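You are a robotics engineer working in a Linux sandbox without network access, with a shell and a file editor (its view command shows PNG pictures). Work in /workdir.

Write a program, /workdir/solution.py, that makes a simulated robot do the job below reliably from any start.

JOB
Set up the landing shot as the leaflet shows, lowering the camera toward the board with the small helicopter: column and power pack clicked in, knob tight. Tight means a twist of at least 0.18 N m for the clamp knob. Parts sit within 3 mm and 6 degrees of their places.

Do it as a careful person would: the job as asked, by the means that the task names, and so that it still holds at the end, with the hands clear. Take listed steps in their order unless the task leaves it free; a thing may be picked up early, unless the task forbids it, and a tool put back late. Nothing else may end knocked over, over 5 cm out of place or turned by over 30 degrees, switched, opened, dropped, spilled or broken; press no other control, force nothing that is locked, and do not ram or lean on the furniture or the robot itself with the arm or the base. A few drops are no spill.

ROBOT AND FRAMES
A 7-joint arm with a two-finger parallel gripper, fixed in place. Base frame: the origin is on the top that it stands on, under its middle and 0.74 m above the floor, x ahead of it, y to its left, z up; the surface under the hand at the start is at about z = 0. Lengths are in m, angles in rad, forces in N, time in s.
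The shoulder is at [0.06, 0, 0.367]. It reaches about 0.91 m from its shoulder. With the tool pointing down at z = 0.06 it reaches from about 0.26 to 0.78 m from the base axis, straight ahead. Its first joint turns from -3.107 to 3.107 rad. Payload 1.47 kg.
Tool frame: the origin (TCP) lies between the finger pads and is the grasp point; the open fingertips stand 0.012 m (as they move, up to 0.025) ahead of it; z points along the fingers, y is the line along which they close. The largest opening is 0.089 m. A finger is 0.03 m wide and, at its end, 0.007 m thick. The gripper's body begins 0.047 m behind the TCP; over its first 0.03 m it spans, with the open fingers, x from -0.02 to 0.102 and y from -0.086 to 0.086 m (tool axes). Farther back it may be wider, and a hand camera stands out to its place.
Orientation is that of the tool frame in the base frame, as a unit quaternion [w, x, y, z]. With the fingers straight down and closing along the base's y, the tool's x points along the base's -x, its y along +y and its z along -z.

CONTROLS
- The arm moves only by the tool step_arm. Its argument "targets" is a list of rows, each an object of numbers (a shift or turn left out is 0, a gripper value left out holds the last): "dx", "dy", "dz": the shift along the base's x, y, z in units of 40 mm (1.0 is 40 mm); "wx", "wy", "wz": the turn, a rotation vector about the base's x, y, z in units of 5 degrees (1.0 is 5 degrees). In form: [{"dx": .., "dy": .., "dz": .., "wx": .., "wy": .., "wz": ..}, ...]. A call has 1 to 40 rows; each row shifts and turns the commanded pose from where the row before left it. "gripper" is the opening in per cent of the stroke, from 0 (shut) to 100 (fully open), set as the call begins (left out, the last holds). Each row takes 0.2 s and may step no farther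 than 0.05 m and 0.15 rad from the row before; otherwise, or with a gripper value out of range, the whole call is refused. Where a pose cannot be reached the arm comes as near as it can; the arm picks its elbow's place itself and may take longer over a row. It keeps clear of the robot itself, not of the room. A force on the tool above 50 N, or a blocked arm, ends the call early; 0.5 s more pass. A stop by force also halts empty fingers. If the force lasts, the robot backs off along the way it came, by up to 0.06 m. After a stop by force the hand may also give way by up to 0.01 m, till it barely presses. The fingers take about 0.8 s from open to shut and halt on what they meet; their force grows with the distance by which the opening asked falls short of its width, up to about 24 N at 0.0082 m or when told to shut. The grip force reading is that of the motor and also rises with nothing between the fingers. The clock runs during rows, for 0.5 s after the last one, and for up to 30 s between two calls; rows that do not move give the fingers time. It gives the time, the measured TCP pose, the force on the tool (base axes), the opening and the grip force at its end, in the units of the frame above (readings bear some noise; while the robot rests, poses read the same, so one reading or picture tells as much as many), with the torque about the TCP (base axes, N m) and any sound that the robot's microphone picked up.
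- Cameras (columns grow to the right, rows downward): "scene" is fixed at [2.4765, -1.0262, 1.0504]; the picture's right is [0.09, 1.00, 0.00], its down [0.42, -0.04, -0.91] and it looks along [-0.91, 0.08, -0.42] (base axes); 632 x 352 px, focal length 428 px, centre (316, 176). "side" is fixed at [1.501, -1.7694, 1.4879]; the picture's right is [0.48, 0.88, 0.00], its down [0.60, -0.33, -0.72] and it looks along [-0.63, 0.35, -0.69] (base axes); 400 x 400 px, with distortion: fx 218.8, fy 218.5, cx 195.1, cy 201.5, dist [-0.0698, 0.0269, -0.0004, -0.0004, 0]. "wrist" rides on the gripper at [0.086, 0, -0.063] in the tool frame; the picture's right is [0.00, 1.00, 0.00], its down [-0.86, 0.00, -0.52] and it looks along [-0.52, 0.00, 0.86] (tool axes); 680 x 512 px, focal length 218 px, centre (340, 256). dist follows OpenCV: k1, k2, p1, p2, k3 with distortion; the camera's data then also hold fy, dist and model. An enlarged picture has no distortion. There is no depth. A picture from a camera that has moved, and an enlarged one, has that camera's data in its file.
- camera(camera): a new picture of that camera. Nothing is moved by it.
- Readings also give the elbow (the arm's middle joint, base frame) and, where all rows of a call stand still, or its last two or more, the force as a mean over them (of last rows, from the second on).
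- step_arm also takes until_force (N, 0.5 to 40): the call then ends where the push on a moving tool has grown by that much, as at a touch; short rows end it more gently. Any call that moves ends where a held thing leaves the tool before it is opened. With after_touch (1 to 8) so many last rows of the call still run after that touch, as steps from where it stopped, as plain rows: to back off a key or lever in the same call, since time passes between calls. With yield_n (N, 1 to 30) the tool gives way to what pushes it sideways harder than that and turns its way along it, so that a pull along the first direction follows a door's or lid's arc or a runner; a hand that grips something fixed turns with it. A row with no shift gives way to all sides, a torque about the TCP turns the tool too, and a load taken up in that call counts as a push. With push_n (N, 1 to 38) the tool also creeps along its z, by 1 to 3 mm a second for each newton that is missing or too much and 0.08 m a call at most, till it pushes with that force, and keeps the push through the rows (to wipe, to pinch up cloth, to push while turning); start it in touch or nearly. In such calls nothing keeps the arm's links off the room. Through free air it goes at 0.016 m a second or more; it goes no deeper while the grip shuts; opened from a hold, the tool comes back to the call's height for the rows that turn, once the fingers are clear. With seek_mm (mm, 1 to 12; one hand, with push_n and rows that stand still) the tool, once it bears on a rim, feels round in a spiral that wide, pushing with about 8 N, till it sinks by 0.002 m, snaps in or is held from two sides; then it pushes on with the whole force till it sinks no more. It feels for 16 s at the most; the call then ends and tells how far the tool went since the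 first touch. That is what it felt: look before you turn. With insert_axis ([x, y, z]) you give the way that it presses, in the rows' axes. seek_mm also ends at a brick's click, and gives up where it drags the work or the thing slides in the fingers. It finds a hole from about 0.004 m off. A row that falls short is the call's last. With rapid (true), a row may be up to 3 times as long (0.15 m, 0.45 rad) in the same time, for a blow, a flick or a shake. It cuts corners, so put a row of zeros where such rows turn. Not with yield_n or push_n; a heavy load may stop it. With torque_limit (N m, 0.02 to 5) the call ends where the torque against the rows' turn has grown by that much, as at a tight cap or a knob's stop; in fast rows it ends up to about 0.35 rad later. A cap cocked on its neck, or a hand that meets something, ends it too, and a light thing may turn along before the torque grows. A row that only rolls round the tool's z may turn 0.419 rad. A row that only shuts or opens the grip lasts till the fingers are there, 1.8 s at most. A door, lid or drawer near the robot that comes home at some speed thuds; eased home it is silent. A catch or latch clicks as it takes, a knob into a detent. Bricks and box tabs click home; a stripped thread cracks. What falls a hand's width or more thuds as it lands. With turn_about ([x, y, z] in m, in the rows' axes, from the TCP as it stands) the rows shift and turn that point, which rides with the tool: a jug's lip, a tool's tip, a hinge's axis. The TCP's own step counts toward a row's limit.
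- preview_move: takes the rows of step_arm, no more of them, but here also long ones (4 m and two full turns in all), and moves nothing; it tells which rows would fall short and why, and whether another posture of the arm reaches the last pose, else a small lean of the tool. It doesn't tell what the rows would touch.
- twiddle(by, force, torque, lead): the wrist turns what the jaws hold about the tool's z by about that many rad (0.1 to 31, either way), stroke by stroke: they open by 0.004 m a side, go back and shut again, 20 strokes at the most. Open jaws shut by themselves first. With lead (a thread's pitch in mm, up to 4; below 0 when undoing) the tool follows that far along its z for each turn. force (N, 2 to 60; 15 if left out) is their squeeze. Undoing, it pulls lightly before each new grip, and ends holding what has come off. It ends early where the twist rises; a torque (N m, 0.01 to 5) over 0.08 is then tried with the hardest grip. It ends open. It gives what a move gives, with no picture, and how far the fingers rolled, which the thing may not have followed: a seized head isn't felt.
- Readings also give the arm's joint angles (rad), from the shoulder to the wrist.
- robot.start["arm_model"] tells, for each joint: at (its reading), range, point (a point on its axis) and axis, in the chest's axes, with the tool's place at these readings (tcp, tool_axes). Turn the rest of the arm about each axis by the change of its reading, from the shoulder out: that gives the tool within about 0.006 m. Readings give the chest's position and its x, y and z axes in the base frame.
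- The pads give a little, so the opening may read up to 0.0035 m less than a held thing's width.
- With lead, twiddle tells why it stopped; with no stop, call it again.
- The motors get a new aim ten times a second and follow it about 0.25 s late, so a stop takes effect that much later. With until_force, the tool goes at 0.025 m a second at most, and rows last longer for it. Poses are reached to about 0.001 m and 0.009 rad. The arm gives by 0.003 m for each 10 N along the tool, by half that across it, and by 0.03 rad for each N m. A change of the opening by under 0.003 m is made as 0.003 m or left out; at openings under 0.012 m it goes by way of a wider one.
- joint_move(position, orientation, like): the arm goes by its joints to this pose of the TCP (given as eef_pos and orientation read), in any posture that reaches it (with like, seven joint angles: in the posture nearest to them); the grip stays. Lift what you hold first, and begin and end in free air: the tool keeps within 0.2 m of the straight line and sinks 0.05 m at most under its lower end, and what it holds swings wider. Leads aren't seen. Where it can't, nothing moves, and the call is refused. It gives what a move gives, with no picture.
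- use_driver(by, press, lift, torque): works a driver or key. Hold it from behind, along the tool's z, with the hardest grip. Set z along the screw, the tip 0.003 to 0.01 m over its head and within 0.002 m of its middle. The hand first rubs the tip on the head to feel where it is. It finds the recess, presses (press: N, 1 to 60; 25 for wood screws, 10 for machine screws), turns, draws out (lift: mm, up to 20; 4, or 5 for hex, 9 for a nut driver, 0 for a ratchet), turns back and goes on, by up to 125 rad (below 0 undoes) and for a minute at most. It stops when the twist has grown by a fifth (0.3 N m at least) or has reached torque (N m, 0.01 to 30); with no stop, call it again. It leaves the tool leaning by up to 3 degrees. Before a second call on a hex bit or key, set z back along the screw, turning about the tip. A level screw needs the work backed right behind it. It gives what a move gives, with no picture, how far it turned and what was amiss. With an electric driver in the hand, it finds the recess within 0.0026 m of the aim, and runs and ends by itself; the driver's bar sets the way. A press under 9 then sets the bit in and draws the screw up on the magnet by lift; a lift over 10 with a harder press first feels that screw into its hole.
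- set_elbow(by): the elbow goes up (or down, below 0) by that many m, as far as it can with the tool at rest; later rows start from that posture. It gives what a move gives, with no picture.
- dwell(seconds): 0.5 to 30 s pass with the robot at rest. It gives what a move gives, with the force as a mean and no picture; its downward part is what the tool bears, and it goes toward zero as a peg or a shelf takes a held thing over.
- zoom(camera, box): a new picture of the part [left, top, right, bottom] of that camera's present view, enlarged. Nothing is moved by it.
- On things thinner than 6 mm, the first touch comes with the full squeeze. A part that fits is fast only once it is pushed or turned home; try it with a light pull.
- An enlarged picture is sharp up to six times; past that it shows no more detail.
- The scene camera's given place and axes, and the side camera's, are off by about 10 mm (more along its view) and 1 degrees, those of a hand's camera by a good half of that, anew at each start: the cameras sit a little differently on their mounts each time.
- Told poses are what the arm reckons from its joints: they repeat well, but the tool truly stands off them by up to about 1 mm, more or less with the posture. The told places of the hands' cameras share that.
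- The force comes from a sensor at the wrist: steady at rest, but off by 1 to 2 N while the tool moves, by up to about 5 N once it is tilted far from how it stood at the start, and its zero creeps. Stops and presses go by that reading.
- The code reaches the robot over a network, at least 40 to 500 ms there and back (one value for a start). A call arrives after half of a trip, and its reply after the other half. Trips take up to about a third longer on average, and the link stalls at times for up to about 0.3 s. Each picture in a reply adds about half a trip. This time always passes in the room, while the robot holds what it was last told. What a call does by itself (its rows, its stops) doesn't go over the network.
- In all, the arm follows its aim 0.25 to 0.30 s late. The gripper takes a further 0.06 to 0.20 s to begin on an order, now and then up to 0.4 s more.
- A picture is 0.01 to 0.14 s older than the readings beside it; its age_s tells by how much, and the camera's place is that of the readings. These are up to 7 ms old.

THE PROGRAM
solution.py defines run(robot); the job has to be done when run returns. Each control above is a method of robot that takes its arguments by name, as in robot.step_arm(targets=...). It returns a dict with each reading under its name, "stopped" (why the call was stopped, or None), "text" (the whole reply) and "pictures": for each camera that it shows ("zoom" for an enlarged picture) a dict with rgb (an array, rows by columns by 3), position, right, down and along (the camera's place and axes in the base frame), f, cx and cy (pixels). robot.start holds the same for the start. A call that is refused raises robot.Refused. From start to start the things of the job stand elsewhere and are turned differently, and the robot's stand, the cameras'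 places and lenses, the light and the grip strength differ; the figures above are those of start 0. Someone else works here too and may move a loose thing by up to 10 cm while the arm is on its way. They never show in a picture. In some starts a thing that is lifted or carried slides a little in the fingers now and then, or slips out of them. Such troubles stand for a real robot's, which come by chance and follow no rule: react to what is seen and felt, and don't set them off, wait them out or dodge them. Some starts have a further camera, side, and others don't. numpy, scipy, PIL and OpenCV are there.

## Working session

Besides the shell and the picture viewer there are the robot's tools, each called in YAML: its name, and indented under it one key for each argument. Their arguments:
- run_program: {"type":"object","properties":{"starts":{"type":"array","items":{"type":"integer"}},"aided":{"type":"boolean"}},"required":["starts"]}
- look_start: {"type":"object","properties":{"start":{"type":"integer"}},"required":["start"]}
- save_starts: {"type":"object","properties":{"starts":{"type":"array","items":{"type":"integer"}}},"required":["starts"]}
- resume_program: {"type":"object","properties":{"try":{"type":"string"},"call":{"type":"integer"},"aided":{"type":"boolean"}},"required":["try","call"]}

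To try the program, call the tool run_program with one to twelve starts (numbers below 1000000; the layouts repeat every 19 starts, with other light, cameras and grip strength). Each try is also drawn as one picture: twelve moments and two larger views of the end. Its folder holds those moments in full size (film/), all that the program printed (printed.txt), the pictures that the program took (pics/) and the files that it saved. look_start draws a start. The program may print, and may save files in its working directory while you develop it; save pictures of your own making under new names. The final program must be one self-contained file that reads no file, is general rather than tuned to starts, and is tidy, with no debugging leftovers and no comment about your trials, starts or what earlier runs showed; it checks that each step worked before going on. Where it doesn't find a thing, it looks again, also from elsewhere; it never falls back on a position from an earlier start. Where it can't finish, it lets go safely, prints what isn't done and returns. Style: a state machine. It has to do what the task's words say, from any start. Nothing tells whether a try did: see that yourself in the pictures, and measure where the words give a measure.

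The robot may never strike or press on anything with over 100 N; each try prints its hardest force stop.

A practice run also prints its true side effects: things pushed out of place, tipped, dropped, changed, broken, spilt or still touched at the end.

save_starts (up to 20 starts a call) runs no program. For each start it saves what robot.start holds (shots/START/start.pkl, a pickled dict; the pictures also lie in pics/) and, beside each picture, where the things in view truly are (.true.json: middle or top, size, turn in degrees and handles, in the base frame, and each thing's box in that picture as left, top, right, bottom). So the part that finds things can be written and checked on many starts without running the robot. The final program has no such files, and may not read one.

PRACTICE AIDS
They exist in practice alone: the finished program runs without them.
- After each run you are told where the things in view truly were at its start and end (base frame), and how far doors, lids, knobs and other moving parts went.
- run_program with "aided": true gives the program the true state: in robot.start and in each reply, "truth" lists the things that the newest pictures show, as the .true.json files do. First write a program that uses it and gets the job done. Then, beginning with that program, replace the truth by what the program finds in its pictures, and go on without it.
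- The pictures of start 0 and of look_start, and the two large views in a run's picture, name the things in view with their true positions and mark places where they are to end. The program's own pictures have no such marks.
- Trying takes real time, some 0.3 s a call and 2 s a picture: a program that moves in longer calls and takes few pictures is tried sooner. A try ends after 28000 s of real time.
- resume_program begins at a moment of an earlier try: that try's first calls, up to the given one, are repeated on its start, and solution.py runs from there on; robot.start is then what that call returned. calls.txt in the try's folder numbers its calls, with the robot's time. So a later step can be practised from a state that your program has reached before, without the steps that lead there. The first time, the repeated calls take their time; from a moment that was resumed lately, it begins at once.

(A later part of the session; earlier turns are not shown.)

run_program:
  starts: [248,249,251,252,253,254,255,256,257,258,259,260]

```text
start 248: the program ran to its end; ended at 1045 s after 481 calls; force stops 0; side effects: none; picture: runs/067_start248/film.png
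truly, at the start (base frame, m): black boulder middle [0.238, 0.651, 0.015], turned -82.0 degrees; white boulder middle [0.068, 0.678, 0.015], turned -50.0 degrees; small helicopter middle [0.314, 0.624, 0.035], turned 100.0 degrees; camera bracket middle [0.365, 0.145, 0.009], turned -6.0 degrees; ring lamp middle [0.271, 0.205, 0.017], turned -102.0 degrees; descent camera middle [0.089, 0.302, 0.038], turned -51.0 degrees; column middle [0.098, 0.536, 0.015], turned 54.0 degrees; clamp knob middle [0.235, 0.031, 0.009], turned -118.0 degrees; power pack middle [0.477, 0.21, 0.01], turned -63.0 degrees
truly, at the end (base frame, m): black boulder middle [0.25, 0.517, 0.033], turned -90.0 degrees; white boulder middle [0.304, 0.343, 0.033], turned -89.0 degrees; small helicopter middle [0.265, 0.43, 0.053], turned 90.0 degrees; camera bracket middle [0.311, 0.43, 0.167], turned -90.0 degrees; ring lamp middle [0.265, 0.431, 0.171], turned -79.0 degrees; descent camera middle [-0.064, 0.452, 0.022], turned -60.0 degrees; column middle [0.37, 0.43, 0.104], turned -90.0 degrees; clamp knob middle [0.37, 0.43, 0.185], turned -114.0 degrees; power pack middle [-0.027, 0.474, 0.022], turned 120.0 degrees
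pick: the fingers missed the knob
press: the power pack did not snap in
approach: OpenCV(4.12.0) /io/opencv/modules/imgproc/src/resize.cpp:4211: error: (-215:Assertion failed) inv_scale_x > 0 in function 'resize'

Not done: power pack

start 249: the program ran to its end; ended at 950 s after 406 calls; force stops 0; side effects: none; picture: runs/067_start249/film.png
truly, at the start (base frame, m): black boulder middle [0.321, -0.074, 0.015], turned -19.0 degrees; white boulder middle [0.195, -0.058, 0.015], turned 33.0 degrees; small helicopter middle [0.398, -0.023, 0.035], turned 130.0 degrees; camera bracket middle [0.822, -0.262, 0.009], turned -43.0 degrees; ring lamp middle [0.536, -0.452, 0.017], turned 4.0 degrees; descent camera middle [0.365, -0.284, 0.038], turned -63.0 degrees; column middle [0.264, -0.235, 0.015], turned 73.0 degrees; clamp knob middle [0.665, -0.303, 0.009], turned -109.0 degrees; power pack middle [0.617, -0.156, 0.01], turned -45.0 degrees
truly, at the end (base frame, m): black boulder middle [0.377, -0.166, 0.033], turned -45.0 degrees; white boulder middle [0.539, -0.25, 0.033], turned -44.0 degrees; small helicopter middle [0.449, -0.216, 0.053], turned 135.0 degrees; camera bracket middle [0.482, -0.183, 0.167], turned -45.0 degrees; ring lamp middle [0.449, -0.215, 0.171], turned 18.0 degrees; descent camera middle [0.45, -0.215, 0.194], turned -45.0 degrees; column middle [0.523, -0.141, 0.104], turned 135.0 degrees; clamp knob middle [0.523, -0.141, 0.185], turned -108.0 degrees; power pack middle [0.45, -0.215, 0.236], turned 135.0 degrees; camera rig leaflet middle [0.665, -0.012, 0.133], turned -46.0 degrees
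set_down: the bracket does not show in the hand
carry: the bracket does not show in the hand
carry: the bracket does not show in the hand
carry: the bracket does not show in the hand
carry: the bracket does not show in the hand
The landing shot is set up.

start 251: the program ran to its end; ended at 753 s after 387 calls; force stops 1, the hardest at 50 N; side effects: none; picture: runs/067_start251/film.png
truly, at the start (base frame, m): black boulder middle [0.25, 0.105, 0.015], turned 46.0 degrees; white boulder middle [0.171, 0.1, 0.015], turned 83.0 degrees; small helicopter middle [0.287, 0.378, 0.035], turned -77.0 degrees; camera bracket middle [0.723, 0.335, 0.009], turned 92.0 degrees; ring lamp middle [0.722, 0.232, 0.017], turned 58.0 degrees; descent camera middle [0.659, 0.07, 0.038], turned -177.0 degrees; column middle [0.198, 0.28, 0.015], turned 10.0 degrees; clamp knob middle [0.65, 0.138, 0.009], turned -96.0 degrees; power pack middle [0.731, 0.412, 0.01], turned -174.0 degrees
truly, at the end (base frame, m): black boulder middle [0.383, 0.249, 0.033], turned 0.0 degrees; white boulder middle [0.559, 0.304, 0.033], turned 2.0 degrees; small helicopter middle [0.47, 0.265, 0.053], turned 180.0 degrees; camera bracket middle [0.47, 0.311, 0.167], turned 0.0 degrees; ring lamp middle [0.47, 0.265, 0.171], turned 74.0 degrees; descent camera middle [0.47, 0.265, 0.194], turned -178.0 degrees; column middle [0.47, 0.37, 0.104], turned 180.0 degrees; clamp knob middle [0.47, 0.37, 0.185], turned -79.0 degrees; power pack middle [0.47, 0.265, 0.235], turned -179.0 degrees
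The landing shot is set up.

start 252: the program ran to its end; ended at 857 s after 402 calls; force stops 0; side effects: none; picture: runs/067_start252/film.png
truly, at the start (base frame, m): black boulder middle [0.199, -0.258, 0.015], turned 13.0 degrees; white boulder middle [0.157, -0.139, 0.015], turned -7.0 degrees; small helicopter middle [0.289, -0.09, 0.035], turned -47.0 degrees; camera bracket middle [0.808, -0.287, 0.009], turned -3.0 degrees; ring lamp middle [0.763, -0.43, 0.017], turned -48.0 degrees; descent camera middle [0.551, -0.448, 0.038], turned 154.0 degrees; column middle [0.373, 0.128, 0.015], turned -164.0 degrees; clamp knob middle [0.543, -0.36, 0.009], turned -23.0 degrees; power pack middle [0.35, -0.381, 0.01], turned -82.0 degrees; camera rig leaflet middle [0.66, -0.004, 0.133], turned -45.0 degrees
truly, at the end (base frame, m): black boulder middle [0.376, -0.166, 0.033], turned -45.0 degrees; white boulder middle [0.539, -0.249, 0.033], turned -45.0 degrees; small helicopter middle [0.449, -0.215, 0.053], turned -45.0 degrees; camera bracket middle [0.482, -0.183, 0.167], turned -45.0 degrees; ring lamp middle [0.449, -0.216, 0.171], turned -172.0 degrees; descent camera middle [0.449, -0.216, 0.194], turned 136.0 degrees; column middle [0.523, -0.141, 0.104], turned 135.0 degrees; clamp knob middle [0.523, -0.141, 0.185], turned -21.0 degrees; power pack middle [0.449, -0.216, 0.235], turned 136.0 degrees; camera rig leaflet middle [0.66, -0.004, 0.133], turned -45.0 degrees
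The landing shot is set up.

start 253: the program ran to its end; ended at 818 s after 428 calls; force stops 0; side effects: none; picture: runs/067_start253/film.png
truly, at the start (base frame, m): black boulder middle [0.379, -0.031, 0.015], turned 27.0 degrees; small helicopter middle [0.19, 0.195, 0.035], turned -26.0 degrees; camera bracket middle [0.762, 0.076, 0.009], turned -175.0 degrees; ring lamp middle [0.755, 0.203, 0.017], turned -157.0 degrees; descent camera middle [0.873, 0.205, 0.038], turned -85.0 degrees; column middle [0.456, 0.062, 0.015], turned 4.0 degrees; clamp knob middle [0.645, 0.001, 0.009], turned -96.0 degrees; power pack middle [0.64, 0.307, 0.01], turned -74.0 degrees; camera rig leaflet middle [0.47, 0.464, 0.133], turned 0.0 degrees
truly, at the end (base frame, m): black boulder middle [0.384, 0.149, 0.033], turned 0.0 degrees; white boulder middle [0.558, 0.204, 0.033], turned 1.0 degrees; small helicopter middle [0.471, 0.165, 0.053], turned 0.0 degrees; camera bracket middle [0.47, 0.211, 0.167], turned 0.0 degrees; ring lamp middle [0.469, 0.165, 0.171], turned -150.0 degrees; descent camera middle [0.469, 0.164, 0.194], turned -180.0 degrees; column middle [0.47, 0.27, 0.104], turned 180.0 degrees; clamp knob middle [0.47, 0.27, 0.185], turned -83.0 degrees; power pack middle [0.469, 0.164, 0.235], turned 180.0 degrees; camera rig leaflet middle [0.47, 0.464, 0.133], turned 0.0 degrees
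pick: the fingers missed the knob
The landing shot is set up.

start 254: the program ran to its end; ended at 746 s after 369 calls; force stops 1, the hardest at 50 N; side effects: none; picture: runs/067_start254/film.png
truly, at the start (base frame, m): black boulder middle [0.254, 0.114, 0.015], turned 44.0 degrees; white boulder middle [0.105, 0.245, 0.015], turned 46.0 degrees; small helicopter middle [0.135, 0.408, 0.035], turned 104.0 degrees; camera bracket middle [0.7, 0.376, 0.009], turned -103.0 degrees; ring lamp middle [0.641, 0.173, 0.017], turned -87.0 degrees; descent camera middle [0.772, 0.277, 0.038], turned 111.0 degrees; column middle [0.328, 0.422, 0.015], turned 9.0 degrees; clamp knob middle [0.553, 0.147, 0.009], turned 93.0 degrees; power pack middle [0.785, 0.044, 0.01], turned -94.0 degrees
truly, at the end (base frame, m): black boulder middle [0.382, 0.25, 0.033], turned 0.0 degrees; white boulder middle [0.558, 0.306, 0.033], turned 1.0 degrees; small helicopter middle [0.47, 0.265, 0.053], turned 0.0 degrees; camera bracket middle [0.47, 0.311, 0.167], turned 0.0 degrees; ring lamp middle [0.471, 0.265, 0.171], turned -70.0 degrees; descent camera middle [0.471, 0.265, 0.194], turned -1.0 degrees; column middle [0.47, 0.37, 0.104], turned -180.0 degrees; clamp knob middle [0.47, 0.37, 0.185], turned 105.0 degrees; power pack middle [0.471, 0.265, 0.235], turned 179.0 degrees; camera rig leaflet middle [0.47, 0.564, 0.133], turned 0.0 degrees
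The landing shot is set up.

start 255: the program ran to its end; ended at 647 s after 321 calls; force stops 1, the hardest at 50 N; side effects: none; picture: runs/067_start255/film.png
truly, at the start (base frame, m): black boulder middle [0.272, 0.155, 0.015], turned -3.0 degrees; white boulder middle [0.263, 0.004, 0.015], turned 47.0 degrees; small helicopter middle [0.335, 0.331, 0.035], turned -64.0 degrees; camera bracket middle [0.829, 0.256, 0.009], turned 74.0 degrees; ring lamp middle [0.731, 0.091, 0.017], turned 44.0 degrees; descent camera middle [0.846, 0.08, 0.038], turned 76.0 degrees; column middle [0.414, 0.075, 0.015], turned -178.0 degrees; clamp knob middle [0.632, 0.038, 0.009], turned -179.0 degrees; power pack middle [0.72, 0.213, 0.01], turned 89.0 degrees; camera rig leaflet middle [0.52, 0.513, 0.133], turned 0.0 degrees
truly, at the end (base frame, m): black boulder middle [0.434, 0.2, 0.033], turned 0.0 degrees; white boulder middle [0.608, 0.255, 0.033], turned 1.0 degrees; small helicopter middle [0.521, 0.215, 0.053], turned 0.0 degrees; camera bracket middle [0.52, 0.261, 0.167], turned 0.0 degrees; ring lamp middle [0.52, 0.214, 0.171], turned 66.0 degrees; descent camera middle [0.52, 0.214, 0.194], turned 0.0 degrees; column middle [0.52, 0.32, 0.104], turned 180.0 degrees; clamp knob middle [0.52, 0.32, 0.185], turned -164.0 degrees; power pack middle [0.52, 0.214, 0.235], turned -180.0 degrees; camera rig leaflet middle [0.52, 0.513, 0.133], turned 0.0 degrees
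The landing shot is set up.

start 256: the program ran to its end; ended at 1173 s after 589 calls; force stops 0; side effects: ls camera is still touched; picture: runs/067_start256/film.png
truly, at the start (base frame, m): black boulder middle [0.59, 0.28, 0.015], turned -108.0 degrees; white boulder middle [0.47, 0.399, 0.015], turned -62.0 degrees; small helicopter middle [0.731, 0.237, 0.035], turned 136.0 degrees; camera bracket middle [0.464, -0.29, 0.009], turned 62.0 degrees; ring lamp middle [0.31, -0.133, 0.017], turned -25.0 degrees; descent camera middle [0.309, 0.094, 0.038], turned 105.0 degrees; column middle [0.414, 0.359, 0.015], turned 141.0 degrees; clamp knob middle [0.217, -0.063, 0.009], turned 110.0 degrees; power pack middle [0.261, 0.038, 0.01], turned 66.0 degrees; camera rig leaflet middle [0.678, -0.094, 0.133], turned -131.0 degrees
truly, at the end (base frame, m): black boulder middle [0.543, 0.189, 0.033], turned -135.0 degrees; small helicopter middle [0.492, 0.117, 0.053], turned 45.0 degrees; camera bracket middle [0.525, 0.084, 0.167], turned -135.0 degrees; descent camera middle [0.453, 0.46, 0.282], turned 33.0 degrees; column middle [0.566, 0.042, 0.104], turned -135.0 degrees; power pack middle [0.411, 0.462, 0.269], turned 42.0 degrees
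pick: the fingers missed the bracket
press: the power pack did not snap in
set_down: something is under the power pack
pick: the hand met something
pick: the fingers missed the power pack
pick: the hand met something
The power pack does not show.
The power pack does not show.
Not done: power pack

start 257: the program ran to its end; ended at 842 s after 410 calls; force stops 0; side effects: none; picture: runs/067_start257/film.png
truly, at the start (base frame, m): black boulder middle [0.239, 0.193, 0.015], turned 4.0 degrees; white boulder middle [0.272, -0.018, 0.015], turned 76.0 degrees; small helicopter middle [0.163, 0.318, 0.035], turned -178.0 degrees; camera bracket middle [0.713, 0.017, 0.009], turned -14.0 degrees; ring lamp middle [0.786, 0.343, 0.017], turned -138.0 degrees; descent camera middle [0.894, -0.014, 0.038], turned -120.0 degrees; column middle [0.308, 0.245, 0.015], turned -94.0 degrees; clamp knob middle [0.768, 0.155, 0.009], turned -5.0 degrees; power pack middle [0.493, -0.044, 0.01], turned -18.0 degrees
truly, at the end (base frame, m): black boulder middle [0.434, 0.15, 0.033], turned 0.0 degrees; white boulder middle [0.608, 0.205, 0.033], turned 0.0 degrees; small helicopter middle [0.52, 0.165, 0.053], turned -180.0 degrees; camera bracket middle [0.52, 0.211, 0.167], turned 0.0 degrees; ring lamp middle [0.52, 0.164, 0.171], turned -26.0 degrees; descent camera middle [0.52, 0.164, 0.194], turned -180.0 degrees; column middle [0.52, 0.27, 0.104], turned 180.0 degrees; clamp knob middle [0.52, 0.27, 0.185], turned -26.0 degrees; power pack middle [0.52, 0.164, 0.235], turned 0.0 degrees; camera rig leaflet middle [0.503, 0.464, 0.133], turned 2.0 degrees
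carry: the arm was stopped: the held thing left the tool; the commanded pose is now the measured one
The landing shot is set up.

start 258: the program ran to its end; ended at 912 s after 405 calls; force stops 0; side effects: none; picture: runs/067_start258/film.png
truly, at the start (base frame, m): black boulder middle [0.616, -0.357, 0.015], turned 174.0 degrees; white boulder middle [0.733, -0.293, 0.015], turned 169.0 degrees; small helicopter middle [0.55, -0.454, 0.035], turned 67.0 degrees; camera bracket middle [0.236, -0.164, 0.009], turned -127.0 degrees; ring lamp middle [0.407, 0.01, 0.017], turned 83.0 degrees; descent camera middle [0.306, -0.081, 0.038], turned -45.0 degrees; column middle [0.621, -0.207, 0.015], turned 101.0 degrees; clamp knob middle [0.196, -0.232, 0.009], turned -145.0 degrees; power pack middle [0.461, -0.124, 0.01], turned 112.0 degrees
truly, at the end (base frame, m): black boulder middle [0.544, -0.331, 0.033], turned 135.0 degrees; white boulder middle [0.38, -0.245, 0.033], turned 137.0 degrees; small helicopter middle [0.47, -0.279, 0.053], turned -45.0 degrees; camera bracket middle [0.438, -0.312, 0.167], turned 135.0 degrees; ring lamp middle [0.471, -0.28, 0.171], turned 45.0 degrees; descent camera middle [0.556, -0.073, 0.038], turned -59.0 degrees; column middle [0.396, -0.353, 0.104], turned 135.0 degrees; clamp knob middle [0.396, -0.353, 0.185], turned -7.0 degrees; power pack middle [0.555, -0.073, 0.08], turned -60.0 degrees
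press: the power pack did not snap in
approach: OpenCV(4.12.0) /io/opencv/modules/imgproc/src/resize.cpp:4211: error: (-215:Assertion failed) inv_scale_x > 0 in function 'resize'

set_down: the arm was stopped: stopped in row 2: the force on the tool changed by as much as was asked; the commanded pose now lies on the row's line, as far along as the tool got
The landing shot is set up.

start 259: the program ran to its end; ended at 825 s after 430 calls; force stops 0; side effects: none; picture: runs/067_start259/film.png
truly, at the start (base frame, m): black boulder middle [0.659, 0.075, 0.015], turned -167.0 degrees; white boulder middle [0.779, -0.038, 0.015], turned -122.0 degrees; small helicopter middle [0.645, -0.022, 0.035], turned -175.0 degrees; camera bracket middle [0.243, -0.22, 0.009], turned -88.0 degrees; ring lamp middle [0.206, -0.085, 0.017], turned -27.0 degrees; descent camera middle [0.323, -0.114, 0.038], turned -52.0 degrees; column middle [0.754, -0.289, 0.015], turned 103.0 degrees; camera rig leaflet middle [0.462, -0.382, 0.133], turned -178.0 degrees
truly, at the end (base frame, m): black boulder middle [0.568, -0.1, 0.033], turned 180.0 degrees; white boulder middle [0.392, -0.154, 0.033], turned 180.0 degrees; small helicopter middle [0.481, -0.115, 0.053], turned -180.0 degrees; camera bracket middle [0.481, -0.161, 0.167], turned 180.0 degrees; ring lamp middle [0.48, -0.115, 0.171], turned 111.0 degrees; descent camera middle [0.48, -0.115, 0.194], turned 2.0 degrees; column middle [0.48, -0.22, 0.104], turned 0.0 degrees; clamp knob middle [0.48, -0.22, 0.185], turned -6.0 degrees; power pack middle [0.48, -0.115, 0.235], turned 1.0 degrees; camera rig leaflet middle [0.462, -0.382, 0.133], turned -178.0 degrees
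check: the arm has taken another posture than the one planned
The landing shot is set up.

start 260: the program ran to its end; ended at 924 s after 418 calls; force stops 0; side effects: none; picture: runs/067_start260/film.png
truly, at the start (base frame, m): black boulder middle [0.161, 0.252, 0.015], turned 38.0 degrees; white boulder middle [0.07, 0.237, 0.015], turned 86.0 degrees; small helicopter middle [0.323, 0.1, 0.035], turned -91.0 degrees; camera bracket middle [0.786, 0.172, 0.009], turned 41.0 degrees; ring lamp middle [0.481, 0.07, 0.017], turned 107.0 degrees; descent camera middle [0.6, 0.209, 0.038], turned 49.0 degrees; column middle [0.107, 0.336, 0.015], turned -17.0 degrees; clamp knob middle [0.49, 0.004, 0.009], turned 95.0 degrees; power pack middle [0.621, 0.484, 0.01], turned -113.0 degrees; camera rig leaflet middle [0.289, 0.525, 0.133], turned -3.0 degrees
truly, at the end (base frame, m): black boulder middle [0.283, 0.25, 0.033], turned 0.0 degrees; white boulder middle [0.457, 0.305, 0.033], turned 0.0 degrees; small helicopter middle [0.371, 0.265, 0.053], turned 180.0 degrees; camera bracket middle [0.37, 0.311, 0.167], turned 0.0 degrees; ring lamp middle [0.369, 0.265, 0.171], turned 139.0 degrees; descent camera middle [0.37, 0.264, 0.194], turned 0.0 degrees; column middle [0.37, 0.37, 0.104], turned 0.0 degrees; clamp knob middle [0.37, 0.37, 0.185], turned 146.0 degrees; power pack middle [0.37, 0.264, 0.235], turned -180.0 degrees
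pick: the fingers missed the lamp
The landing shot is set up.
```

```bash
cd /workdir && cat src/90_job.py
```

```text
# ----------------------------------------------------------------- the job
LOOKOUTS = [(0.25, -0.1), (0, -0.25), (-0.25, -0.1), (0, 0), (0.33, 0.1), (-0.33, 0.1), (0.3, -0.3), (-0.3, -0.3)]
SEARCH_HEIGHT = 0.18
HOVER = 0.008
SEATED = 0.003
PROUD = {COLUMN: 0.001, KNOB: 0.007, PACK: 0.0035}  # how high these rest till they are made fast
KNOB_TORQUE = 0.26
PUSHES = (8, 11, 14, 17, 20, 23, 26, 29, 32, 36)
SHIFT_TOLERANCE, TURN_TOLERANCE = 0.003, np.radians(6)
MOST_ATTEMPTS, MOST_TRIES, MOST_TROUBLES = 3, 12, 30


class Job:
    """The state machine: each state does one step, checks it and gives the next state."""

    def __init__(self, robot):
        self.scene = Scene()
        self.pilot = Pilot(robot, self.scene)
        self.arm, self.spotter = self.pilot.arm, Spotter(self.pilot)
        self.grasps = {part: Grasps(part, self.pilot.planner) for part in PARTS}
        self.tries, self.attempts, self.troubles, self.clicks = collections.Counter(), 0, 0, 0
        self.part = self.grasp = self.width = self.stage = self.goal = self.pull = None

    def run(self, state):
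        while state is not None:
            try:
                state = state()
            except Exception as trouble:
                print(f'{state.__name__}: {trouble}')
                self.troubles += 1
                state = (None if state == self.give_up else
                         self.recover if self.troubles < MOST_TROUBLES else self.give_up)
        missing = [part.name for part in PARTS if part not in self.scene.done]
        print('Not done: ' + ', '.join(missing) if missing else 'The landing shot is set up.')

    # Getting to know the table
    def find_board(self):
        arm, tried = self.arm, []
        view = arm.look()
        for way in (0, 0.8, -0.8, 1.6, -1.6, 0.4, -0.4, None):
            spot, self.scene.board = find_board(view)
            if self.scene.board is not None:
                self.scene.floor = SEARCH_HEIGHT
                return self.calibrate
            if way is not None:
                self.pilot.face(apply(flat(0, 0, way), (0.48, 0, 0)) if spot is None else spot, 0.45, 0.3, tried[-2:])
                tried.append(arm.pose)
                view = arm.look()
        raise Trouble('the board does not show')

    def calibrate(self):
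        arm, scene, tried, views, seen = self.arm, self.scene, [], [], []
        for _ in range(10):
            self.pilot.face(scene.board[:3, 3], 0.3, 0.45, tried[-4:])
            tried.append(arm.pose)
            view = arm.look(apply(scene.board, BOARD.v), 0.03)
            T = place_board(view, scene.board[:3, 3] * (1, 1, 0))
            if T is not None:
                views.append(view)
                seen.append(fit(BOARD, T, [view], np.array([0.02] * 3 + [0.03] * 3), 0.003)[0])
            if len(views) >= 5:
                mount, board, miss = calibrate(views[-5:], seen[-5:], scene.board)
                if miss < 0.0015:
                    arm.mount, scene.board = mount, board
                    return self.find_leaflet
        raise Trouble('the views of the board disagree')

    def find_leaflet(self):
        """Find where the leaflet stands, so as to keep clear of it."""
        scene, tried, fits = self.scene, [], []
        for needed in (0.62, 0.62, 0.55, 0.45):
            self.pilot.face(apply(scene.board, (0, 0.2, 0.12)), 0.36, 0.8, tried[-1:])
            tried.append(self.arm.pose)
            fits += fit_leaflet(self.arm.look(), scene.board)
            pose, support = best_fit(fits)
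            if support > needed:
                scene.leaflet = pose
                return self.survey
        raise Trouble('the leaflet does not show')

    def survey(self):
        """Look over the table till every part is found, first where the lost ones were last."""
        scene, tried = self.scene, {}
        scene.floor = SEARCH_HEIGHT
        self.search_rig()
        lost = [part for part in scene.missing() if part in scene.lost_at]
        places = [scene.lost_at[part] * (1, 1, 0) for part in lost]
        places += [apply(scene.board, (*lookout, 0)) for lookout in LOOKOUTS]
        for thorough, (k, place) in itertools.product((False, True), enumerate(places)):
            if scene.missing():
                try:
                    self.pilot.face(place, 0.42, 0.2 + 0.3 * thorough, tried.get(k, ()))
                except Trouble:
                    continue
                tried[k] = [self.arm.pose]
                self.spotter.scan(thorough)
                if k < len(lost) and lost[k] in scene.missing():
                    self.spotter.identify([lost[k]], scene.ground_under(place), thorough)
                self.spotter.examine()
        part = self.next_part()
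        if part in scene.missing():
            print(f'The {part.name} does not show.')
            self.tries[part] += 4
            return self.survey if self.tries[part] <= MOST_TRIES else self.give_up
        scene.floor = CARRY_HEIGHT
        return self.choose

    def search_rig(self):
        """See whether a part that was lost near its seat up the rig has come to rest in or on it."""
        scene = self.scene
        for part in scene.missing():
            if part in scene.lost_at and part.bearer in scene.done:
                perch = scene.home(part) @ shift(0, 0, part.depth)
                if norm(apply(perch, part.balance) - scene.lost_at[part]) < 0.12:
                    scene.parts[part] = perch
                    scene.unsure.add(part)
                    self.pilot.back_out()
                    self.spotter.examine()

    def next_part(self):
        return next((part for part in self.scene.order if part not in self.scene.done), None)

    def later_parts(self):
        return [part for part in self.scene.order if part in self.scene.parts and part not in self.scene.done][1:]

    # Fetching a part
    def choose(self):
        """Decide which part to take: the one that is due, unless a later one should be moved first."""
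        self.grasp = None
        self.spotter.examine()
        self.part = part = self.next_part()
        if part is None:
            return self.inspect
        if part not in self.scene.parts:
            return self.survey
        if part not in SCENERY and not self.tries[part]:
            self.part = next(filter(self.is_hemmed_in, self.later_parts()), part)
        return self.plan

    def is_hemmed_in(self, part):
        """Whether a later part should be moved now, as the rig would be in the way of getting it."""
        scene, cost = self.scene, self.grasps[part].least_cost
        return self.tries[part] < 4 and cost(scene.at_turn_of(part)) > cost(scene) + 1

    def plan(self):
        """Plan how to take the part, and whether it goes home or to another place on the table."""
        scene, part, is_due = self.scene, self.part, self.part is self.next_part()
        self.tries[part] += 1
        if self.tries[part] > MOST_TRIES:
            return self.give_up
        may_be_upside_down = part is PACK and self.is_home(part, 1)
        plan = self.grasps[part].plan(scene, may_be_upside_down or not is_due)
        if plan is None:
            return self.make_room
        self.grasp, twin, self.stage = plan
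        scene.parts[part], self.width = scene.parts[part] @ twin, self.grasps[part].widths[self.grasp]
        return self.approach

    def make_room(self):
        """Get at a part that can't be grasped: move a later one, or draw it out, or take placed scenery away."""
        scene, part, self.pull = self.scene, self.part, None
        if part is not self.next_part():
            raise Trouble(f'no way to move the {part.name}')
        blocker = self.blocker(self.later_parts())
        if blocker is None and not self.is_home(part, 3):
            self.pull = self.grasps[part].plan_drag(scene, self.arm.q)
        if blocker is None and (self.pull is None or self.tries[part] > 5):
            blocker = self.blocker(self.later_parts() + [other for other in SCENERY if other in scene.done])
        if blocker is not None:
            scene.put_off(blocker, part)
            self.part = blocker
            return self.plan
        if self.pull is None:
            raise Trouble(f'no way to grasp the {part.name}')
        return self.drag

    def blocker(self, loose):
        """Of the fewest loose parts that must go to let the hand at the one that is due, the easiest to take."""
        scene, cost = self.scene, self.grasps[self.part].least_cost
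        loose = sorted(loose, key=lambda part: norm((scene.parts[part] - scene.parts[self.part])[:3, 3]))[:4]
        loose.sort(key=lambda part: self.grasps[part].least_cost(scene))
        sets, now = (gone for count in (1, 2, 3) for gone in itertools.combinations(loose, count)), cost(scene)
        return next((gone[0] for gone in sets if cost(scene, *gone) < now - 0.5), None)

    def drag(self):
        """Draw the part into the open with the shut fingertips on its top."""
        arm, pilot, scene, (tool, q, move) = self.arm, self.pilot, self.scene, self.pull
        arm.set_opening(0)
        pilot.travel(pilot.above(tool @ BACK_OFF), q)
        arm.go_to(tool @ BACK_OFF)
        pilot.slide_to(shift(0, 0, 0.005) @ tool)
        if pilot.lower(tool[2, 3], 3) < -0.004:
            raise Trouble(f'the fingertips missed the {self.part.name}')
        start = arm.pose
        arm.move_by(move, step=0.003, push_n=5, insert_axis=[0, 0, -1], until_force=10)
        scene.parts[self.part] = shift(*(arm.pose - start)[:2, 3], 0) @ scene.parts[self.part]
        scene.unsure.add(self.part)
        arm.move_by(0.004 * UP)
        pilot.back_out()
        return self.choose

    def grasp_pose(self):
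        return self.scene.parts[self.part] @ self.grasps[self.part].poses[self.grasp]

    def has_moved(self, planned):
        """Look at the part again; tells whether it is gone, or too far from where the plan had it."""
        part, scene = self.part, self.scene
        if part in scene.parts:
            self.spotter.relocate(part, [self.arm.look(apply(scene.parts[part], part.shape.v), 0.02)])
        if part not in scene.parts or part in scene.unsure:
            self.grasps[part].shunned += [planned] * (self.tries[part] > 2)
            return True
        tool = self.grasp_pose()
        return (norm(tool[:3, 3] - planned[:3, 3]) > 0.012 or norm(rotation_between(tool, planned)) > 0.2
                or hand_gaps(tool[None], self.width, LEAST_SLACK, scene.boxes(part))[0] < -0.001)

    def approach(self):
        """Go over the part and see that it and its neighbours are still there."""
        part, scene, tool = self.part, self.scene, self.grasp_pose()
        q, cost = self.grasps[part].postures(tool[None], scene.boxes(part), 0.06, near=self.arm.q)
        if np.isinf(cost[0]):
            raise Trouble(f'the {part.name} is out of reach')
        height = max(CARRY_HEIGHT, apply(scene.parts[part], part.shape.v)[:, 2].max() + 0.012)
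        self.arm.set_opening(self.width + 0.022)
        self.pilot.travel(self.pilot.above(tool @ BACK_OFF, 0, height), q[0])
        self.spotter.scan()
        return self.choose if self.has_moved(tool) else self.pick

    def pick(self):
        """Slide in round the part, grip it and lift it, unless it only needs turning in its seat."""
        arm, pilot, part, tool = self.arm, self.pilot, self.part, self.grasp_pose()
        arm.set_opening(widest_opening(tool, self.width, self.scene.boxes(part)))
        arm.go_to(tool @ BACK_OFF)
        if self.has_moved(tool):
            pilot.rise()
            return self.choose
        tool = self.grasp_pose()
        if not arm.can_move_to(tool):
            raise Trouble(f'the {part.name} is out of reach')
        arm.go_to(tool @ BACK_OFF)
        pilot.slide_to(tool)
        seated, self.attempts, self.clicks = part is CAMERA and self.is_home(part, np.inf), 0, arm.clicks
        pilot.take(part, self.width, np.isinf(self.grasps[part].aside[self.grasp]))
        if seated:
            self.goal = part.turned_like(self.scene.home(part), arm.pose @ pilot.in_hand)
            return self.true_up
        pilot.rise(part.depth + 0.03)
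        return self.carry

    # Putting it in its place
    def carry(self):
        """Bring the part over its home, or over a place on the table where it can be taken anew."""
        pilot, part, scene = self.pilot, self.part, self.scene
        self.attempts += 1
        self.spotter.measure_held(self.look_at_held())
        hold = self.grasps[part].only(inv(pilot.in_hand), self.width)
        for at_home, goals in self.destinations():
            rise = (part.depth if at_home else 0.03) + 0.03
            cost = hold.rate(goals, scene.boxes(), rise)[0]
            if not at_home:
                cost[clearance(carried(goals, part.spheres), scene.boxes()) < 0.008] = np.inf
            if np.isfinite(cost).any():
                goals = goals[cost < cost.min() + 0.3]
                q, cost = hold.postures(goals @ hold.poses[0], scene.boxes(), rise, -1, self.arm.q)
                if np.isfinite(cost).any():
                    self.goal = goals[cost.argmin()]
                    pilot.travel(pilot.above(self.goal @ hold.poses[0], rise), q[cost.argmin()])
                    return self.align if at_home else self.set_down
        raise Trouble(f'there is no place for the {part.name} as it is held')

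    def destinations(self):
        """Sets of poses for the held part, the most wanted first, and whether they are its home."""
        part, scene = self.part, self.scene
        if self.stage is not None:
            yield False, self.stage[None]
        elif part is self.next_part() and self.attempts <= MOST_ATTEMPTS:
            yield True, scene.home(part) @ part.twins
        spots = scene.free_spots(part, self.arm.pose[:3, 3] * (1, 1, 0))
        for gap, stance in itertools.product((0, 0.004, 0.008), part.stances if spots else ()):
            yield False, np.array([flat(*spot[:2], yaw, gap) @ stance @ twin for spot in spots
                                   for yaw in YAWS for twin in part.twins])

    def look_at_held(self, *more):
        return self.arm.look(np.vstack([apply(self.arm.pose @ self.pilot.in_hand, self.part.shape.v), *more]))

    def set_down(self):
        """Stand the part on the table."""
        pilot = self.pilot
        self.spotter.measure_held(self.look_at_held())
        tool = self.goal @ inv(pilot.in_hand)
        self.arm.go_to(shift(0, 0, 0.03) @ tool, until_force=10)
        if pilot.lower(tool[2, 3], 3) > 0.012:
            self.stage = None
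            raise Trouble(f'something is under the {self.part.name}')
        pilot.release(shift(0, 0, -apply(self.goal, self.part.hull)[:, 2].min()) @ self.goal)
        self.scene.unsure.add(self.part)
        return self.choose

    def align(self):
        """Hover over the seat, and line the part up with it by pictures that show both."""
        arm, pilot, part = self.arm, self.pilot, self.part
        for slack in (1, 1, 1.5, 2):
            view = self.look_at_held(apply(self.goal, circle(0.03, part.depth, n=8)))
            self.spotter.measure_held(view)
            seat = self.spotter.measure_seat(part, view, [(part.shape, arm.pose @ pilot.in_hand)])
            self.goal = self.goal if seat is None else part.turned_like(seat, self.goal)
            tool = self.goal @ inv(pilot.in_hand)
            if hand_gaps(tool[None], self.width, LEAST_SLACK, self.scene.boxes())[0] < -0.001:
                raise Trouble(f'the {part.name} has slid in the fingers')
            tool[2, 3] += part.depth + HOVER
            off = max(norm(tool[:3, 3] - arm.aim[:3, 3]) / 0.002, norm(rotation_between(tool, arm.aim)) / 0.03)
            arm.go_to(tool, 0.008, until_force=10)
            if off < slack:
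                return self.seat
        raise Trouble(f'the {part.name} does not hold still')

    def seat(self):
        """Feel the part down into its seat, and round for the hole if it bears on the rim."""
        arm, pilot, part = self.arm, self.pilot, self.part
        level = (self.goal @ inv(pilot.in_hand))[2, 3] + PROUD.get(part, 0)
        left = pilot.lower(level, 3 if part in SCENERY else 5)
        touched = left > -0.004
        if touched and not self.has_snapped() and (part is PACK or left > SEATED and part not in SCENERY):
            arm.step([{}] * 3, push_n=8, seek_mm=3, insert_axis=[0, 0, -1])
            left = arm.pose[2, 3] - level
        if not (self.has_snapped() or touched and left < SEATED + 0.002 * (part in SCENERY) and pilot.is_holding()):
            raise Trouble(f'the {part.name} does not find its seat')
        return {KNOB: self.tighten, CAMERA: self.true_up, PACK: self.true_up}.get(part, self.release)

    def has_snapped(self):
        """Whether the part has been heard to click in since it was taken."""
        return self.part in (COLUMN, PACK) and self.arm.clicks > self.clicks

    def true_up(self):
        """Turn the held part into line where it sits, as nothing keeps the camera from turning in the lamp."""
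        T = self.arm.aim @ self.pilot.in_hand
        self.arm.go_to(T @ flat(0, 0, rotation_between(T, self.goal)[2]) @ inv(self.pilot.in_hand))
        return self.release

    def tighten(self):
        """Screw the knob down till it is tight."""
        arm = self.arm
        for _ in range(5):
            arm.read(arm.call('twiddle', by=20, force=15, torque=KNOB_TORQUE, lead=1.25))
            if arm.stopped:
                break
        tight = 'rose to the torque' in str(arm.stopped)
        self.pilot.release(self.goal)
        if not tight:
            raise Trouble('the knob does not get tight')
        return self.check

    def release(self):
        self.pilot.release(self.goal)
        return self.press if self.part in (COLUMN, PACK) and not self.has_snapped() else self.check

    def press(self):
        """Press the part home with the shut fingertips till it snaps in."""
        arm, pilot, part, scene = self.arm, self.pilot, self.part, self.scene
        top = apply(self.goal, (0, 0, part.shape.v[:, 2].max() + fingertip(0)))
        tools = np.array([frame(self.goal[:3, :3] @ turn(0, 0, yaw) @ turn(0, np.pi, 0), top)
                          for yaw in np.arange(8) * np.pi / 4])
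        q, cost = self.grasps[part].postures(tools, scene.boxes(), 0, near=arm.q)
        gap = clearance(carried(tools, hand_spheres(0)[PAD_SPHERES:]), scene.boxes(part))
        cost += np.where(gap > 0.004, 2 * np.maximum(0, 1 - gap / 0.03), np.inf)
        if np.isinf(cost.min()):
            raise Trouble(f'the top of the {part.name} is out of reach')
        tool = tools[cost.argmin()]
        pilot.travel(tool @ BACK_OFF, q[cost.argmin()])
        arm.set_opening(0)
        arm.go_to(shift(0, 0, 0.012) @ tool)
        if -0.0025 < pilot.lower(tool[2, 3] + PROUD[part], 4) < 0.005:
            for force in PUSHES:
                if not self.has_snapped() and norm((arm.pose - tool)[:2, 3]) < 0.0055:
                    arm.step([{}] * 8, push_n=force)
        arm.go_to(tool @ BACK_OFF, 0.008)
        if not self.has_snapped():
            raise Trouble(f'the {part.name} did not snap in')
        return self.check

    # Checking
    def is_home(self, part, share):
        """Whether a part was seen at its home: within this share of the tolerances where it is free to stray."""
        scene = self.scene
        if part not in scene.parts or part.bearer not in (None, *scene.parts):
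            return False
        home = scene.home(part)
        T = part.turned_like(scene.parts[part], home)
        shifted = norm(T[:3, 3] - home[:3, 3]) / SHIFT_TOLERANCE
        turned_off = norm(rotation_between(T, home)) / TURN_TOLERANCE
        if part in SCENERY:
            return max(shifted, turned_off) < share
        return (part in scene.fast or max(shifted, turned_off) < 1.5) and (part is not CAMERA or turned_off < share)

    def check(self):
        """See that the part sits as it should, and well within the tolerances."""
        part, scene = self.part, self.scene
        parts = [BRACKET, KNOB] if part is KNOB else [part]
        if part in PROUD:
            scene.fast.update(PARTS[len(SCENERY):PARTS.index(part) + 1])
        self.spotter.measure_placed(parts, apply(self.goal, part.shape.middle), 0.2, 2)
        if self.is_home(part, 0.6 if self.tries[part] < 6 else 0.9):
            scene.done.add(part)
        return self.choose

    def inspect(self):
        """With the hand clear, see that nothing has been disturbed."""
        scene = self.scene
        self.spotter.measure_placed(PARTS, apply(scene.board, (0, -0.02, 0.1)), 0.32, 3)
        scene.done = {part for part in PARTS if self.is_home(part, 0.8 if self.tries[part] < 6 else 1)}
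        return None if self.next_part() is None else self.choose

    # Trouble
    def recover(self):
        """Get clear of things, then go on with what the hand holds, or look again."""
        arm, pilot, scene, part = self.arm, self.pilot, self.scene, self.part
        arm.rest()
        if scene.board is None or arm.mount is CAMERA_IN_TOOL:
            return self.find_board
        if scene.leaflet is None:
            return self.find_leaflet
        if pilot.held is not None and self.has_snapped():
            return self.release
        if pilot.is_holding():
            astray = pilot.has_lost_grip() or self.attempts > MOST_ATTEMPTS + 1
            pilot.sag = part.shape.radius if astray else pilot.sag
            pilot.lift_out()
            return self.unload if astray else self.carry
        if pilot.held is not None:
            scene.lost_at[part], pilot.held = apply(arm.pose @ pilot.in_hand, part.balance), None
            self.grasps[part].distrust(self.width)
        elif part in scene.parts and part not in scene.fast | scene.done:
            scene.unsure.add(part)
            if self.grasp is not None:
                self.grasps[part].shunned.append(self.grasp_pose())
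        pilot.back_out()
        return self.survey

    def unload(self):
        """Take a part that has gone astray in the fingers to a free place, put it down and look for it anew."""
        arm, pilot, scene = self.arm, self.pilot, self.scene
        spots = scene.free_spots(self.part, arm.pose[:3, 3] * (1, 1, 0))
        tools = np.array([flat(*spot[:2], yaw) @ frame(arm.pose[:3, :3]) for spot in spots for yaw in YAWS])
        high, low = over(tools, pilot.load()), over(tools, hand_spheres(arm.width), height=0.01)
        q, cost = pilot.planner.postures(np.stack([high, low], 1), scene.boxes(), arm.q)
        cost += 40 * (0.05 - clearance(carried(low, pilot.load() + (0, 0, 0, 0.01)), scene.boxes()))
        if np.isfinite(cost.min()):
            pilot.travel(high[cost.argmin()], q[cost.argmin()])
        pilot.let_down()
        scene.lose(self.part)
        return self.survey

    def give_up(self):
        """Let go of what the hand holds, and get clear."""
        if self.pilot.is_holding():
            self.pilot.let_down()
        self.pilot.back_out()


def run(robot):
    job = Job(robot)
    job.run(job.find_board)
```

```bash
cd /workdir && ls runs/067_start248 && head -c 600 runs/067_start248/calls.txt && echo && for s in 248 256 258; do echo == $s; grep -n "push_n\|seek" runs/067_start$s/calls.txt | cut -c1-260 | tail -8; done
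```

```text
calls.txt
film
film.png
pics
printed.txt
solution.py
1 9.1 s camera
2 11.8 s joint_move
3 12.1 s zoom
4 17.8 s joint_move
5 18.9 s joint_move
6 19.4 s zoom
7 22.1 s joint_move
8 22.3 s zoom
9 25.2 s joint_move
10 25.5 s zoom
11 29.1 s joint_move
12 29.4 s zoom
13 32.2 s joint_move
14 32.5 s camera
15 35.3 s joint_move
16 35.6 s camera
17 36.0 s zoom
18 37.5 s zoom
19 38.5 s zoom
20 39.5 s zoom
21 41.5 s zoom
22 42.2 s zoom
23 42.9 s zoom
24 43.5 s zoom
25 45.0 s zoom
26 45.4 s zoom
27 47.7 s joint_move
28 48.0 s camera
29 48.5 s zoom
30 56.2 s step_arm
31 61.7 s joint_move
32 62.0 s camera
33 62.4 s zoom
34 64.0 s step_arm
35 64.3 s zoom
36 65.0
== 248
== 256
== 258
```

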